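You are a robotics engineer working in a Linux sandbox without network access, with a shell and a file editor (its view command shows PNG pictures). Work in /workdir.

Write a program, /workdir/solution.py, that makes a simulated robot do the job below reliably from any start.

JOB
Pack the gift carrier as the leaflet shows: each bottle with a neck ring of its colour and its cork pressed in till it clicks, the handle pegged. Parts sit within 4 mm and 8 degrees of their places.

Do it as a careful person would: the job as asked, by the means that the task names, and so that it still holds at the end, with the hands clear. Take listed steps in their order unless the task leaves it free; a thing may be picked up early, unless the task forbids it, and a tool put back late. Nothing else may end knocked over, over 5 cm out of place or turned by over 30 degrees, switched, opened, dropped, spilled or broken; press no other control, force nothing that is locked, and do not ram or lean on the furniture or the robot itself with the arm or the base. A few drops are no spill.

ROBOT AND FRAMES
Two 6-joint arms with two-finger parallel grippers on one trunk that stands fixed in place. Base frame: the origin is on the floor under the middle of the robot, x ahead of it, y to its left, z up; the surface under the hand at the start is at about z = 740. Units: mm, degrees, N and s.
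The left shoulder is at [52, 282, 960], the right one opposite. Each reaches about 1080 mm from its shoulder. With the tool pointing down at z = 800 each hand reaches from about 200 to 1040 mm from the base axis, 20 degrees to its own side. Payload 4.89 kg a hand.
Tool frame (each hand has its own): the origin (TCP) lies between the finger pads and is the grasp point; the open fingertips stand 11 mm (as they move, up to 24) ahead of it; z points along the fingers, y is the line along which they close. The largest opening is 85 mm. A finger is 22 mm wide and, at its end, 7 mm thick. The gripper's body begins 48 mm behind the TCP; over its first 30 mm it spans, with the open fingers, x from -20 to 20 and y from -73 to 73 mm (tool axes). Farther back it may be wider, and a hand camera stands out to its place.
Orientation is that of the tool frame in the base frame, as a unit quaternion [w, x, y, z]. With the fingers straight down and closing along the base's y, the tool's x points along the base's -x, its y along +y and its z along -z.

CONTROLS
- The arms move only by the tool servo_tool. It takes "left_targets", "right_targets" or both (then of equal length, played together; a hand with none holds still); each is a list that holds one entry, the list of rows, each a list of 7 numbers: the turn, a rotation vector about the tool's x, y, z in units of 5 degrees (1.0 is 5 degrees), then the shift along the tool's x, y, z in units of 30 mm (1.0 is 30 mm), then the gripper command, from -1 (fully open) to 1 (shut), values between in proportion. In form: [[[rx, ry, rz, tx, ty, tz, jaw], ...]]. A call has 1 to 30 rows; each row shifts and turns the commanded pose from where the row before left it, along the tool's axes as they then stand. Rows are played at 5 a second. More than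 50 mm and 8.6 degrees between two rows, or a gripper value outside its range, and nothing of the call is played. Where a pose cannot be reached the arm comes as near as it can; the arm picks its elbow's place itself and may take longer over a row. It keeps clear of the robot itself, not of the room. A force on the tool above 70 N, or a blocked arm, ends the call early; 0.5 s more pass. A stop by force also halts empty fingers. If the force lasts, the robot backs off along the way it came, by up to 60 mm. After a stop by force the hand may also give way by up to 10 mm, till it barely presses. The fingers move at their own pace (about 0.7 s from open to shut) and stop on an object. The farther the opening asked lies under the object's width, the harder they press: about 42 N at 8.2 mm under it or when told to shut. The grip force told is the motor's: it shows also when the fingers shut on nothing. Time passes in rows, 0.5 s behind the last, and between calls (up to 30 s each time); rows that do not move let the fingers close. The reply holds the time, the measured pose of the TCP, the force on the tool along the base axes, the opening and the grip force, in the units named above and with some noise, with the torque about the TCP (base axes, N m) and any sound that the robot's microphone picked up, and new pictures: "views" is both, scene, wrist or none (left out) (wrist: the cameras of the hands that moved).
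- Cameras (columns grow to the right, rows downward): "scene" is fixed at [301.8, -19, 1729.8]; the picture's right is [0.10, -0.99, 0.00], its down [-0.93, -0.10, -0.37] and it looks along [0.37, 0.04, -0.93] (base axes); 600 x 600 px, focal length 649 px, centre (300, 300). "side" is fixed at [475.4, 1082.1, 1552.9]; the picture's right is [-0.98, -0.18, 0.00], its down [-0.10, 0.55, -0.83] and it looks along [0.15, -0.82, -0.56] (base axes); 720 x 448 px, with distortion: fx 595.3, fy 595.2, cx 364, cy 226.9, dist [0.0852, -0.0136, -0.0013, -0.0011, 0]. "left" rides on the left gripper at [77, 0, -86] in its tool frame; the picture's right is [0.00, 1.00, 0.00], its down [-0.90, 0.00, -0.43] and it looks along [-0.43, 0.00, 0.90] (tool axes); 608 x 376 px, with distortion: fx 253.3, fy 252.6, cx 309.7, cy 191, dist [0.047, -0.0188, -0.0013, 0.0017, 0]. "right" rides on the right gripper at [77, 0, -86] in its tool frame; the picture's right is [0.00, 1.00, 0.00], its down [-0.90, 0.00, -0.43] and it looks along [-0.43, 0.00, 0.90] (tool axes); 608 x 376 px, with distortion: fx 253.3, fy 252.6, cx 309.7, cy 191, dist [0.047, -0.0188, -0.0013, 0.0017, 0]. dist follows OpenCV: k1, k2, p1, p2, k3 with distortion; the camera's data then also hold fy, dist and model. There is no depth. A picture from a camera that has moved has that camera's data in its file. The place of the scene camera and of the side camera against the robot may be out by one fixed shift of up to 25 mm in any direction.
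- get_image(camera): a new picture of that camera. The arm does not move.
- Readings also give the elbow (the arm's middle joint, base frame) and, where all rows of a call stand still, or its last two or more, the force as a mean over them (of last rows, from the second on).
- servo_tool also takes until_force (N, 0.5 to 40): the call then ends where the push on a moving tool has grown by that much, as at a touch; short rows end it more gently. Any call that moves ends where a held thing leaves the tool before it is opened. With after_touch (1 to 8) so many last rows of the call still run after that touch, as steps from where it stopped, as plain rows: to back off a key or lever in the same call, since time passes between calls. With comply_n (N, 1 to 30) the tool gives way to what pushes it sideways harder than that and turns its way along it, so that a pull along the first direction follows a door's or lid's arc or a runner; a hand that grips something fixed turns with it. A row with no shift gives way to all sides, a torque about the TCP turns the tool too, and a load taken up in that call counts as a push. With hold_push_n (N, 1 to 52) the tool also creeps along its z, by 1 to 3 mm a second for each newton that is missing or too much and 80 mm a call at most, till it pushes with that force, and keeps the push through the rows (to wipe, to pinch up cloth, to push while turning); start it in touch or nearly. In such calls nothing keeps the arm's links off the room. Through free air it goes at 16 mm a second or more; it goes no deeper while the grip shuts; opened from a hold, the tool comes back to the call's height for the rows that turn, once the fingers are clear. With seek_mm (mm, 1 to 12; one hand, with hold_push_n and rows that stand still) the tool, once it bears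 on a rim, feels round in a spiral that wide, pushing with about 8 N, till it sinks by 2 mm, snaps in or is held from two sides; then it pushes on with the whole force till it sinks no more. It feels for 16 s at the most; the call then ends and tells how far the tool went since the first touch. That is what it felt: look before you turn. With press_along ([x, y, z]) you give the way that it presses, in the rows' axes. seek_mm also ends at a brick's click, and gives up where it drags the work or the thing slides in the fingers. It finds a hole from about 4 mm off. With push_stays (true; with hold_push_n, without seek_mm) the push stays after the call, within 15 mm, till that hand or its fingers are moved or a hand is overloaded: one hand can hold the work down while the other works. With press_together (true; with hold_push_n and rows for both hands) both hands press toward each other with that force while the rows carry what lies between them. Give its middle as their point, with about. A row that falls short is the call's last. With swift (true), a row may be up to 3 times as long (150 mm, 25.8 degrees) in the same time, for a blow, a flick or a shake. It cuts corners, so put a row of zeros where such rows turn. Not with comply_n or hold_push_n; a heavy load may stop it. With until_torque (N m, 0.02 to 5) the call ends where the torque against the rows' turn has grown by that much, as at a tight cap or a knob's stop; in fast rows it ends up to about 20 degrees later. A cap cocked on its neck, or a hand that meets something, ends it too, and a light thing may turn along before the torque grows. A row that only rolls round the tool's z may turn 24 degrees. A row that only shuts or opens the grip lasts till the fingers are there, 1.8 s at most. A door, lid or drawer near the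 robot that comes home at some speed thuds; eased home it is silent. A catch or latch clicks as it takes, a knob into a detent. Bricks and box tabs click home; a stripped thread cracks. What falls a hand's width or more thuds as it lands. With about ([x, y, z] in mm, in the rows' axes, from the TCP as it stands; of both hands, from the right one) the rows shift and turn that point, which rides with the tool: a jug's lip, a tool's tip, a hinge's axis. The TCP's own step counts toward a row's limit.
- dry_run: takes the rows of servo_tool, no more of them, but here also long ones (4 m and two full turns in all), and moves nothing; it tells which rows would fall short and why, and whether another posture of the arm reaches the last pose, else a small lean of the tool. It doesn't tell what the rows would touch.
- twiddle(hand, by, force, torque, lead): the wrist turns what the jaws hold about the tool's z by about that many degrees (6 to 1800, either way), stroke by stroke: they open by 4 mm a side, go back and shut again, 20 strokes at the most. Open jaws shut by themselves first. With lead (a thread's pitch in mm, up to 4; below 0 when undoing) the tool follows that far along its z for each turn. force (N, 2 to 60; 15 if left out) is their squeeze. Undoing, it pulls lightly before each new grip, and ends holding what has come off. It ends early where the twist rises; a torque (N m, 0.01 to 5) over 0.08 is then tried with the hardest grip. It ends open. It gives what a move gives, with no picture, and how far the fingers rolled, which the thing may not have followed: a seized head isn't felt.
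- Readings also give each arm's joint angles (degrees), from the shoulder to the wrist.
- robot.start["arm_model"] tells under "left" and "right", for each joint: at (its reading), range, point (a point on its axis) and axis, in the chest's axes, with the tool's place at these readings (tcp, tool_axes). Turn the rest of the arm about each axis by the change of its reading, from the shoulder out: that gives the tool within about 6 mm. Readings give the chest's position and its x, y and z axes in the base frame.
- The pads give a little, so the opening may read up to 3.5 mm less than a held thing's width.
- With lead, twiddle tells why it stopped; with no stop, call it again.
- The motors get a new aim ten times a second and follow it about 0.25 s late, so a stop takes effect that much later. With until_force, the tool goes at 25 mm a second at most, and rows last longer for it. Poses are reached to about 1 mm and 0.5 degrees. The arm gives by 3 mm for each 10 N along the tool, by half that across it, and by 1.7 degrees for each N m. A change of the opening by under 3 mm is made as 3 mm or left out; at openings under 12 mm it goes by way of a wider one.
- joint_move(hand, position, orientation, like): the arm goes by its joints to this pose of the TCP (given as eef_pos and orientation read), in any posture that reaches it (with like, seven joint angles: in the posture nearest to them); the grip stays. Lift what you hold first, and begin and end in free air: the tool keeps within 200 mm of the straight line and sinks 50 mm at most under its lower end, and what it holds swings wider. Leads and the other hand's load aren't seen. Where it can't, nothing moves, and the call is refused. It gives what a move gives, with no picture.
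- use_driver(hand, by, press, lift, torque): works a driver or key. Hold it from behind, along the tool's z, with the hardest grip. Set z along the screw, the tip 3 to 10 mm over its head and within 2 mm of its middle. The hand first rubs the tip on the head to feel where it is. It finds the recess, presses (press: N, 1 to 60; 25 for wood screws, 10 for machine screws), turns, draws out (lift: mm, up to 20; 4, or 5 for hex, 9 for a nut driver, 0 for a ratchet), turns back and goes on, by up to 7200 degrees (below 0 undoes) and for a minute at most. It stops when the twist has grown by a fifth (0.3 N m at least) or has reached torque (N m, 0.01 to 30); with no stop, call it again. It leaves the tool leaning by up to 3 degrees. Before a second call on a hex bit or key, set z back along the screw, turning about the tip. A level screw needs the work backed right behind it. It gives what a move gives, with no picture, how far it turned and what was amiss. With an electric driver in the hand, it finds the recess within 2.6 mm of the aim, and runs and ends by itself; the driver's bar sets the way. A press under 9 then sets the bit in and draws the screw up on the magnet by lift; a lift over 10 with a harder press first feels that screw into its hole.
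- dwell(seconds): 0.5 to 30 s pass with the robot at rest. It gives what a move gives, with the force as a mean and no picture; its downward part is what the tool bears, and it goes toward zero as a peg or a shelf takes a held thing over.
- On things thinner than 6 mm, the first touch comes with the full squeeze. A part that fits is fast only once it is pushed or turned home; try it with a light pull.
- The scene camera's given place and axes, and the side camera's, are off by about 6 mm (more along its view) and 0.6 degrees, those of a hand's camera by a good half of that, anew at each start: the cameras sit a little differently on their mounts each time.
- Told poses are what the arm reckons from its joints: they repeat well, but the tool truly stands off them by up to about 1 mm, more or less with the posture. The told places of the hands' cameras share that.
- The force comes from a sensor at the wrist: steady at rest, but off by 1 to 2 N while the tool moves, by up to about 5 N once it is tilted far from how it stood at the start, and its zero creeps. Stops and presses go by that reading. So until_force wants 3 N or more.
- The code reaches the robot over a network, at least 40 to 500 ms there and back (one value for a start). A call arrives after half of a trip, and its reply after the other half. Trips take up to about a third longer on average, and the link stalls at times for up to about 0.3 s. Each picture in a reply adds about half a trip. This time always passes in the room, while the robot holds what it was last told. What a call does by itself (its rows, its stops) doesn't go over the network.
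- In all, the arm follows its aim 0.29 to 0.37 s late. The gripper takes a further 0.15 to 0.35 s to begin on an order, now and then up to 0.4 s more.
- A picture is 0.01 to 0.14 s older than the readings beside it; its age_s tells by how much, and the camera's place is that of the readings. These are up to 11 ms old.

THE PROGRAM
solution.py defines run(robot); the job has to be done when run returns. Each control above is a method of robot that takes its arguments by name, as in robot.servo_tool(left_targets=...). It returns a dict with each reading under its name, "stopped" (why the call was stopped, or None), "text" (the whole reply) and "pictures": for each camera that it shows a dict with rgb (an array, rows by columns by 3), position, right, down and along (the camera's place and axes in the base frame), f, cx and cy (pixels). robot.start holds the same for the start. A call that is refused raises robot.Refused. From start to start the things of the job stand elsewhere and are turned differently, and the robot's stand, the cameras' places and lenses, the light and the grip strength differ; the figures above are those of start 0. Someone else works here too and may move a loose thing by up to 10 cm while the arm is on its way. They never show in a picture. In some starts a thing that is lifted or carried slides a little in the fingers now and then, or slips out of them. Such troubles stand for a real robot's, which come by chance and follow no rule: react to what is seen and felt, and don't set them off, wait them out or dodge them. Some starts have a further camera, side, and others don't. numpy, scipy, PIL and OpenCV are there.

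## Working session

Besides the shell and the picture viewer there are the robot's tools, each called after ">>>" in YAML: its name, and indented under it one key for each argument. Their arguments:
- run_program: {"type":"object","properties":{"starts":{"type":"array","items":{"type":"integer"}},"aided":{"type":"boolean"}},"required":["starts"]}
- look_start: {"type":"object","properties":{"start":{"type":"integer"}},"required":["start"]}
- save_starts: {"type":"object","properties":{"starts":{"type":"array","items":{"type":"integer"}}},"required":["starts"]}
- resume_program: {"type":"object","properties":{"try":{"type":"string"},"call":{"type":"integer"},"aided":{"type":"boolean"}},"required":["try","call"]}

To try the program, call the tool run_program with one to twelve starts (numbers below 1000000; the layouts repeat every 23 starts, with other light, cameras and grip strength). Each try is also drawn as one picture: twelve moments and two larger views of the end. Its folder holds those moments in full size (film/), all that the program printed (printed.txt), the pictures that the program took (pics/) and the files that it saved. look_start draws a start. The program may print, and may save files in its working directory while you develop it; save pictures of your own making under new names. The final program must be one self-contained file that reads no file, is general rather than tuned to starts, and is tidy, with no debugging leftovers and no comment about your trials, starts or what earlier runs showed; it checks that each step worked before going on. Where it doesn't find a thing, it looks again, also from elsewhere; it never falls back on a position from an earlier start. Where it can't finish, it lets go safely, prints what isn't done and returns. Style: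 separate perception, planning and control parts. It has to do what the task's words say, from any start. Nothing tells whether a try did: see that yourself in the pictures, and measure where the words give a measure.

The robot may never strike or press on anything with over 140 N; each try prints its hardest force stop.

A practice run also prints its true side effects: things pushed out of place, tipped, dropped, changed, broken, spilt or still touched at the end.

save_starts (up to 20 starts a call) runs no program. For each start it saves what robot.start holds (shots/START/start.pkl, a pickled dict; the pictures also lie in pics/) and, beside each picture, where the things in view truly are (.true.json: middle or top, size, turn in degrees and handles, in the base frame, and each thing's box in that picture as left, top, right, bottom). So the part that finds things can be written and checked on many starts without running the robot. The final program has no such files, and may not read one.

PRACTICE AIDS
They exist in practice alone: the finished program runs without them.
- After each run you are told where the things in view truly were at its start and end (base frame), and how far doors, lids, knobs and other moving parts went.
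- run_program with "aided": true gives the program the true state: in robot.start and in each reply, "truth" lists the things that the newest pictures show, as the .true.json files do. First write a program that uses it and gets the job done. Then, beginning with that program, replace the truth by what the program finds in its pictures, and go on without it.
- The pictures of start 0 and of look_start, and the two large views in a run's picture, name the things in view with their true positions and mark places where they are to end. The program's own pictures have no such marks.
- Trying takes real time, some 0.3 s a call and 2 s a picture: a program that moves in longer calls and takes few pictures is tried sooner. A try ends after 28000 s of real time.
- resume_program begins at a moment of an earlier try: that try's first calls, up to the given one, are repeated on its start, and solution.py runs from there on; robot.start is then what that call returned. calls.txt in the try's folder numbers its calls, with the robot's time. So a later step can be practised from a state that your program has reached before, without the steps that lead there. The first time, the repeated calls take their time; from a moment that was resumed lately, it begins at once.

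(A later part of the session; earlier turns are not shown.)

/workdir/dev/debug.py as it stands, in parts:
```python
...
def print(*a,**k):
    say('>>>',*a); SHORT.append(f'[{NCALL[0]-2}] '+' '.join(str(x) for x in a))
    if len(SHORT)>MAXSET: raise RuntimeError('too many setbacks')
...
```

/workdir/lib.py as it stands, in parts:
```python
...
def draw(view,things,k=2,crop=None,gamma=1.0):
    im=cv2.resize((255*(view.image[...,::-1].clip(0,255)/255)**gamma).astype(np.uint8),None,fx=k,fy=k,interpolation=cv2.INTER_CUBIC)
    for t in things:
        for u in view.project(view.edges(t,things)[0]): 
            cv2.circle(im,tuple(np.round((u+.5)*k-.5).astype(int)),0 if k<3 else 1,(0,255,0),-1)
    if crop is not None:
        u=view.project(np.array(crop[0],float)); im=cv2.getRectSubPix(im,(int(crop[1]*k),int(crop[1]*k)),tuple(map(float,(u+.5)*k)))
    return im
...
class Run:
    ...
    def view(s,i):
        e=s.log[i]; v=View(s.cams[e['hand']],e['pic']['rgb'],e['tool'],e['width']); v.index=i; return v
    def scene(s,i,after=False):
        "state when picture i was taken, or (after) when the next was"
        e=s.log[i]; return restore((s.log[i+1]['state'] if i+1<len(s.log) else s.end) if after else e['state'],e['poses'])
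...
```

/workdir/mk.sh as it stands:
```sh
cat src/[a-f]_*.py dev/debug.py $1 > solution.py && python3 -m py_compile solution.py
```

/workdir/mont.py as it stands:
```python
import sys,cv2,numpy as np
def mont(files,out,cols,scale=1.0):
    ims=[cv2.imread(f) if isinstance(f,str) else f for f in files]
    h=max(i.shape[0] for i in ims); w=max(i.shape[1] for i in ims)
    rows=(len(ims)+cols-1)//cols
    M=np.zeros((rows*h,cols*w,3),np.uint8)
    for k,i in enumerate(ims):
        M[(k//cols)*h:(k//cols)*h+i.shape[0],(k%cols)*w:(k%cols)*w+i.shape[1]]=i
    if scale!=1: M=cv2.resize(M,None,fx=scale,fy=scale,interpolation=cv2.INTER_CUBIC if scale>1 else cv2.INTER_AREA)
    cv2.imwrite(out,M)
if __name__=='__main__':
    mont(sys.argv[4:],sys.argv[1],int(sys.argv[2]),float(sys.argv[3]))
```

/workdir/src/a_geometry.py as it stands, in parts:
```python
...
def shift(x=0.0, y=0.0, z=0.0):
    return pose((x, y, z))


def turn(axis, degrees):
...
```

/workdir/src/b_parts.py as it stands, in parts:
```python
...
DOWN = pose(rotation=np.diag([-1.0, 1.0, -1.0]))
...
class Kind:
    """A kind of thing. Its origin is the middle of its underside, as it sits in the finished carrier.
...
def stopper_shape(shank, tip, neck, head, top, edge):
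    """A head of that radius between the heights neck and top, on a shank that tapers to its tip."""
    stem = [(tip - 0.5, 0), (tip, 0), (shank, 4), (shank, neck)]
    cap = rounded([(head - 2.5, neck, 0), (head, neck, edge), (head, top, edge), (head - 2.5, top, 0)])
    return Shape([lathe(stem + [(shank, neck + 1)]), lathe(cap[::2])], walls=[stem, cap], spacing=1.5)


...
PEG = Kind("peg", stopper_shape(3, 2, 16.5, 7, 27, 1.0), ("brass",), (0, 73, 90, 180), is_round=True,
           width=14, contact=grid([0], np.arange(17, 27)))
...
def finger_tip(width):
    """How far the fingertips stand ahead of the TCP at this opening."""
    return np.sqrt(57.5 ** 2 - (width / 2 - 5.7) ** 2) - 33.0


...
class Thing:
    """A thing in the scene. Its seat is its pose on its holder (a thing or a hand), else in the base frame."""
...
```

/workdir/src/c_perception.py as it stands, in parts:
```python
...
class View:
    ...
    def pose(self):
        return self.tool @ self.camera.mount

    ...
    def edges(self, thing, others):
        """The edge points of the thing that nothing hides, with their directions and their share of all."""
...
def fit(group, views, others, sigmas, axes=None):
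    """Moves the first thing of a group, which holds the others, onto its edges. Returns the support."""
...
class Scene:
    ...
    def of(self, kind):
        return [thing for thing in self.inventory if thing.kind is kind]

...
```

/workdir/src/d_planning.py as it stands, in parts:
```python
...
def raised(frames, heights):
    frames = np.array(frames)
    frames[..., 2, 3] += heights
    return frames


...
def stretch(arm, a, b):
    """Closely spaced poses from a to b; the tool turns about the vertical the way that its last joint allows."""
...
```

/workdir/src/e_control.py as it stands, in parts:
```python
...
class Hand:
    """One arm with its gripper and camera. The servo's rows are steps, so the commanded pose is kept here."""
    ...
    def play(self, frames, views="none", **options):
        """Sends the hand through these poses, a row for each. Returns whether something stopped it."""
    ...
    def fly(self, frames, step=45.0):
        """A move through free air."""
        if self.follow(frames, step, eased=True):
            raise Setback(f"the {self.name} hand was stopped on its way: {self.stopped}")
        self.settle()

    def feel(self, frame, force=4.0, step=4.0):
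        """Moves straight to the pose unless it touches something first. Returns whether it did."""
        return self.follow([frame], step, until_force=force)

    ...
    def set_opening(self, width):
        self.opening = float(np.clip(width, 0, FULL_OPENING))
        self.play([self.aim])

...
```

View /workdir/runs/014_start18/film.png

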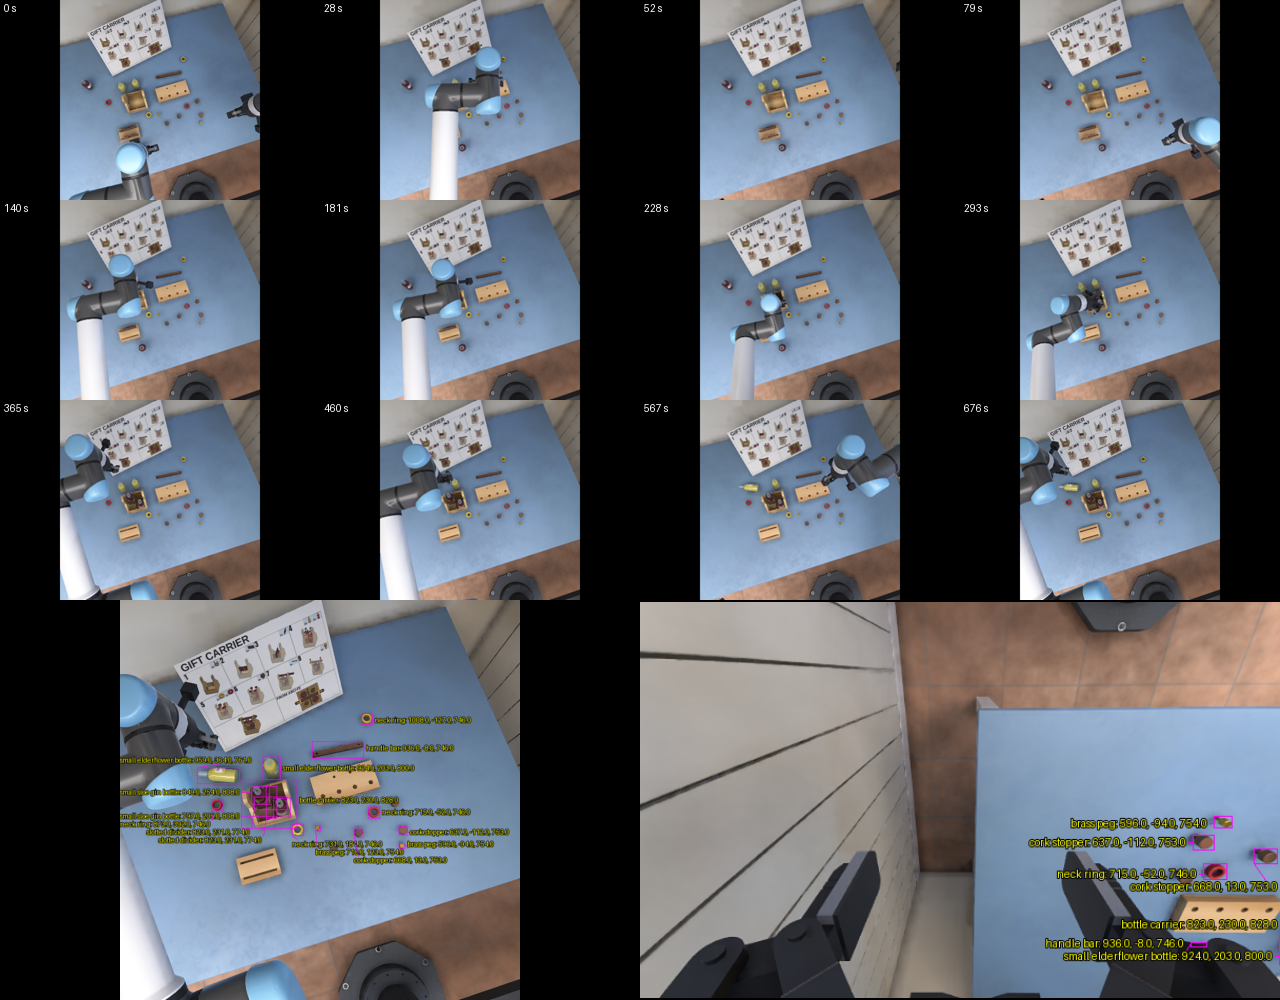

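```bash
cd /workdir && cat > t22.py <<'EOF'
from lib import *
o=[]
for name,i in (('014_start15',75),('014_start15',76),('014_start20',103)):
    r=Run(name); v=r.view(i); sc=r.scene(i,False); t=[t for t in sc.things if isinstance(t.holder,FakeHand)][0]
    size=110; k=420/size; p=t.middle
    t2=[t for t in r.scene(i,True).things if isinstance(t.holder,FakeHand)][0]; t2.holder.pose=t.holder.pose
    for T in ([],[t],[t2]):
        im=draw(v,T,k,crop=(p,size),gamma=.6); cv2.putText(im,str(i),(5,20),0,.7,(0,255,255),2); o.append(im)
mont(o,'v/a.png',3)
EOF
python3 t22.py; grep -A22 'v76 hand' runs/014_start15/log.txt | cut -c1-150
```

```text
    v76 hand SLID [-4.8  0.1  6.1  0.  -1.3  0. ] e0.48 alt 0.78 [-4.8  6.1 -1.3] w 23.7 F [-0.7  0.7 -1.4] ERR[-0.8 -1.1 -8.1] tilt 0/1.6
>>> Setback: the cork has slid in the fingers.
  LEAVE [805.9  80.  853.7] on red bottle call 314
    v77 hand  [-0.3 -0.  -0.   0.  -0.   0. ] e0.64 alt 0.76 [ 0.   2.6 -0.3] w 23.7 F [-0.8  1.  -2.2] ERR[-0.9 -1.2 -8.4] tilt 1/0.4
    v77 carrier ok [0. 0. 0. 0. 0. 0.] unseen ERR[-1.3  0.1 -0.1] tilt 0/0.3
    v77 bottle ok [0. 0. 0. 0. 0. 0.] unseen ERR[-1.   0.2 -0.3] tilt 0/0.3
    feel 319 free [ 0.  -0.4 -0.9] F [-0.6  0.8 -2.1] M [-260  -50   40]
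    v78 hand  [ 0.2  0.   0.1 -0.   0.  -0. ] e0.77 alt 0.77 [ 0.2  0.2 -0.1] w 23.7 F [-0.5  0.6 -1.9] ERR[-1.  -0.7 -8.1] tilt 1/0.4
    v78 carrier ok [ 0.1 -0.6  0.  -0.   0.  -0.2] e0.79 c0.00 ERR[-1.2 -0.5 -0.1] tilt 0/0.3
    v78 bottle ok [ 0.1 -0.6  0.  -0.   0.  -0.2] unseen ERR[-1.  -0.3 -0.3] tilt 0/0.3
    feel 322 free [-0.2 -0.5 -0.6] F [-0.7  0.8 -2.1] M [-270  -60   60]
  reached [ 0.5 -0.3 -3.6  0.   0.  -0.1] F [-0.7  0.8 -2.1]
    v79 carrier ok [-0.1  0.2  0.   0.   0.   0. ] e0.82 c0.00 ERR[-1.2 -0.3 -0.1] tilt 0/0.3
    v79 bottle ok [-0.   0.2  0.   0.   0.   0. ] unseen ERR[-1.  -0.1 -0.3] tilt 0/0.3
    v79 cork ok [ 0.2 -0.   0.   0.   0.   0. ] e0.56 ERR[-1.  -1.2 -2.3] tilt 0/0.3
PRESS call 325
    open 0 0.0 grip 30.8 F [-0.8  0.8 -2.2]
    v80 carrier ok [ 0.5 -0.   0.1  0.  -0.   0.1] e0.79 c0.96 ERR[-0.8 -0.3 -0. ] tilt 0/0.3
    v80 bottle ok [ 0.5 -0.   0.1  0.  -0.   0.1] unseen ERR[-0.5 -0.2 -0.2] tilt 0/0.3
    v80 cork ok [-0.5  0.1  0.1  0.  -0.   0.1] e0.71 ERR[-1.5 -1.  -2.1] tilt 0/0.3
    feel 333 HIT [ 0.3 -0.  23.6] F [0.  0.4 2.6] M [-20 120   0]
      ! 334 None | heard: snap 
    feel 334 free [ 1.  -0.4 21.8] F [-3.9  1.6 41.6] M [ 40 360  10]
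```

View /workdir/v/a.png

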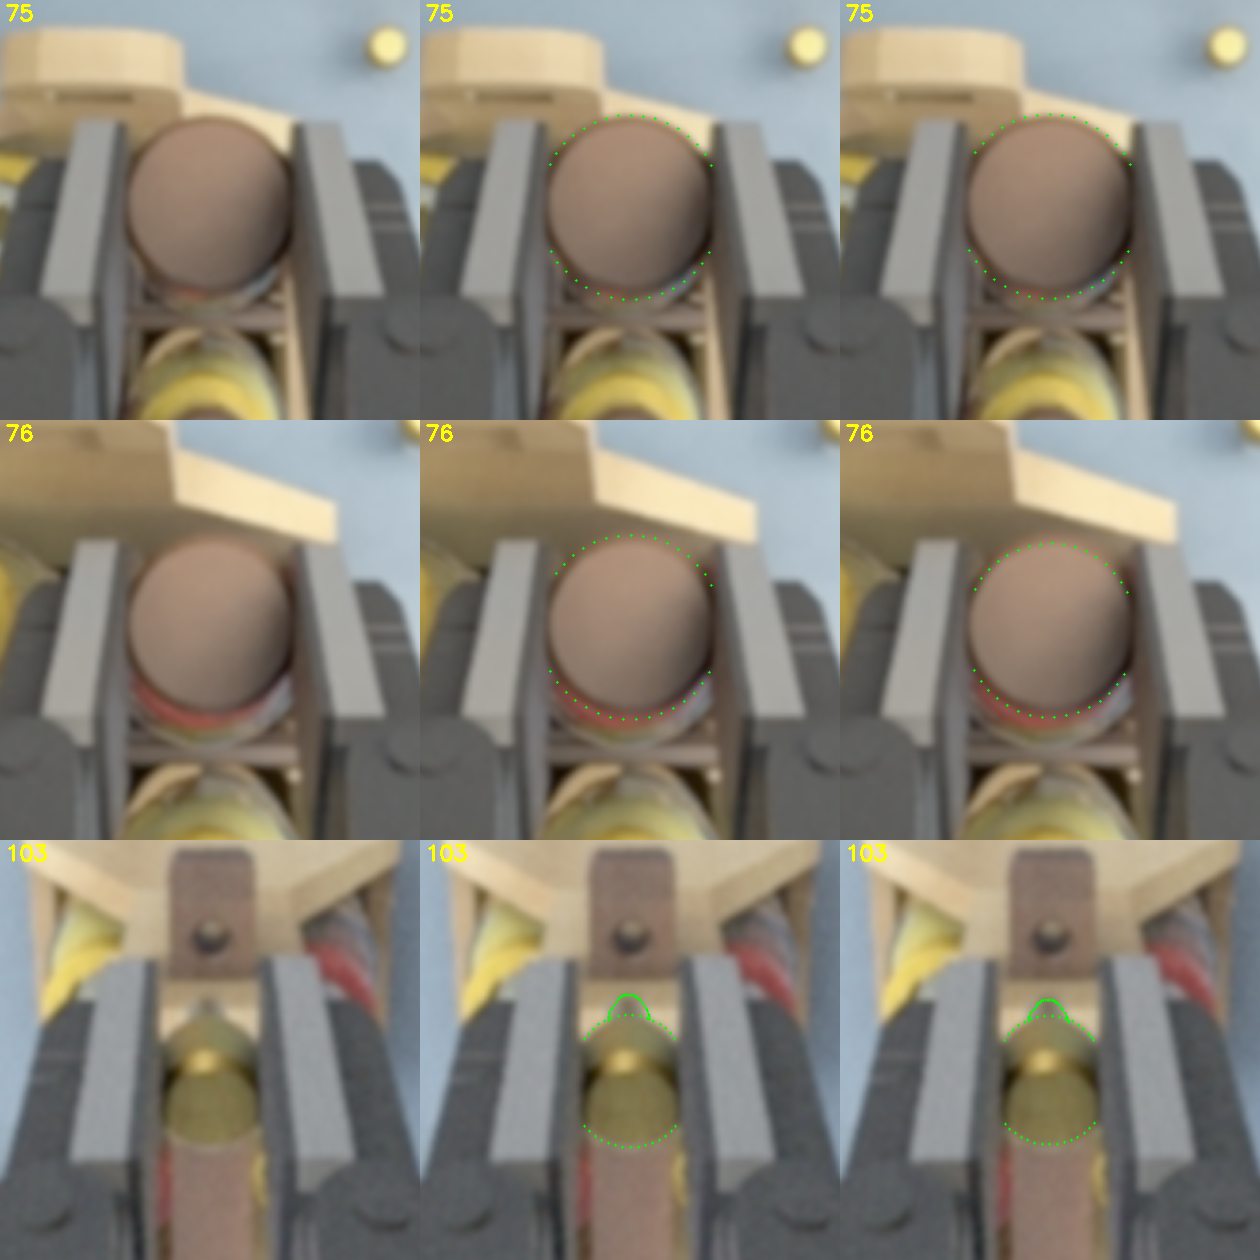

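```bash
cd /workdir && cat > dev/e7.py <<'EOF'
def run(robot):
    h=Hand(robot,'left'); out=[]
    tool=shift(803.9,96.5,917+finger_tip(0))@turn('z',-84)@DOWN
    h.set_opening(0)
    for fr in (stretch(h.arm,h.aim,raised(tool,120)),): h.fly(fr)
    h.fly([raised(tool,12)])
    for f in (4,20,40):
        h.feel(raised(tool,-22),f,2); out.append((f,round(h.pose[2,3]-finger_tip(0),1),h.force.round(1).tolist(),h.heard))
    h.fly([raised(tool,12)]); h.feel(raised(tool,-22),4,2); out.append(round(h.pose[2,3]-finger_tip(0),1))
    h.fly([raised(tool,12)]); h.fly([raised(tool,40)]); h.play([h.aim],views='wrist')
    builtins.print(out,[(u['centre'],u['foot_top_z']) for u in h.reply['truth'] if 'peg' in u['name'] or 'bar' in u['name']])
EOF
sh mk.sh dev/e7.py; tail -2 runs/014_start20/calls.txt
```

```text
496 1180.3 s servo_tool
497 1185.9 s servo_tool
```

>>> resume_program:
  try: "014_start20"
  call: 497
  aided: true

```text
start 20: the program ran to its end; ended at 1209 s after 11 calls; force stops 0; side effects: none; picture: runs/015_start20/film.png
truly, at the start (base frame, mm): 
truly, at the end (base frame, mm): bottle carrier middle [797.0, 162.0, 828.0], turned 97.0 degrees; slotted divider middle [797.0, 162.0, 774.0], turned 97.0 degrees; slotted divider middle [797.0, 162.0, 774.0], turned 7.0 degrees; small sloe gin bottle middle [774.0, 132.0, 808.0], turned 169.0 degrees; neck ring middle [774.0, 132.0, 844.0], turned -36.0 degrees; small sloe gin bottle middle [819.0, 189.0, 808.0], turned 92.0 degrees; neck ring middle [819.0, 188.0, 844.0], turned -31.0 degrees; small elderflower bottle middle [826.0, 142.0, 808.0], turned -159.0 degrees; neck ring middle [768.0, 185.0, 844.0], turned 160.0 degrees; small elderflower bottle middle [769.0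, 184.0, 808.0], turned 99.0 degrees; neck ring middle [826.0, 142.0, 844.0], turned -169.0 degrees; handle bar middle [797.0, 162.0, 898.0], turned -84.0 degrees; brass peg middle [804.0, 96.0, 903.0], turned 173.0 degrees; brass peg middle [790.0, 227.0, 903.0], turned 159.0 degrees; cork stopper middle [769.0, 184.0, 868.0], turned -77.0 degrees; cork stopper middle [774.0, 132.0, 868.0], turned -24.0 degrees
[(4, np.float64(917.0), [-0.6, -0.8, 2.1], ''), (20, np.float64(916.8), [-0.5, 0.1, 4.5], ''), (40, np.float64(916.4), [-4.1, -0.4, 40.6], ''), np.float64(916.9)] [([797.0, 162.0, 898.0], [892.0, 904.0]), ([804.0, 96.0, 903.0], [889.0, 917.0]), ([790.0, 227.0, 903.0], [889.0, 917.0])]
```

```bash
cd /workdir && cat > t23.py <<'EOF'
from lib import *
D=[]
for name in ('014_start20','014_start15'):
    r=Run(name)
    for i in range(14,len(r.log)):
        sc=r.scene(i,True); v=None
        for t in sc.of(PEG):
            if t.is_found and t.holder is None and t.pose[2,2]>.9:
                v=v or r.view(i); d=t.middle-v.pose[:3,3]; dist=np.linalg.norm(d)
                if dist<260 and -d[2]/dist<0.88 and v.edges(t,sc.things)[2]>.9: D.append((v,t.pose,dist))
print(len(D)); D=sorted(D,key=lambda d:d[2])[:24]
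def sc(*p):
    k=Kind('p',stopper_shape(*p),('brass',),is_round=True); s=[]
    for v,P,_ in D:
        t=Thing(k,'brass',P); s.append(fit([t],[v],[],(1.5,1.5,.1,.05,.05,.05)))
    return np.mean(s)
for p in [(3,2,16.5,7,27,1.0),(3,2,15,7,27.5,1.0),(3,2,15,7,27.5,2.0),(3,2,15,7,27.5,1.5),(3,2,15.5,7,27.5,1.5),(3,2,15,7,27,1.5),(3,1.5,15,7,27.5,1.5),(3,2.5,15,7,27.5,1.5),(3,2,16,7,27.5,2.0),(3,2,15,6.8,27.5,1.5),(3,2,15,7,27.5,2.4)]: print(p,round(sc(*p),3))
mont([draw(v,[],8,crop=(P[:3,3]+(0,0,14),44),gamma=.8) for v,P,_ in D[:6]],'v/a.png',3)
EOF
python3 t23.py
```

```text
4
(3, 2, 16.5, 7, 27, 1.0) 0.655
(3, 2, 15, 7, 27.5, 1.0) 0.664
(3, 2, 15, 7, 27.5, 2.0) 0.748
(3, 2, 15, 7, 27.5, 1.5) 0.686
(3, 2, 15.5, 7, 27.5, 1.5) 0.66
(3, 2, 15, 7, 27, 1.5) 0.78
(3, 1.5, 15, 7, 27.5, 1.5) 0.711
(3, 2.5, 15, 7, 27.5, 1.5) 0.59
(3, 2, 16, 7, 27.5, 2.0) 0.641
(3, 2, 15, 6.8, 27.5, 1.5) 0.751
(3, 2, 15, 7, 27.5, 2.4) 0.759
```

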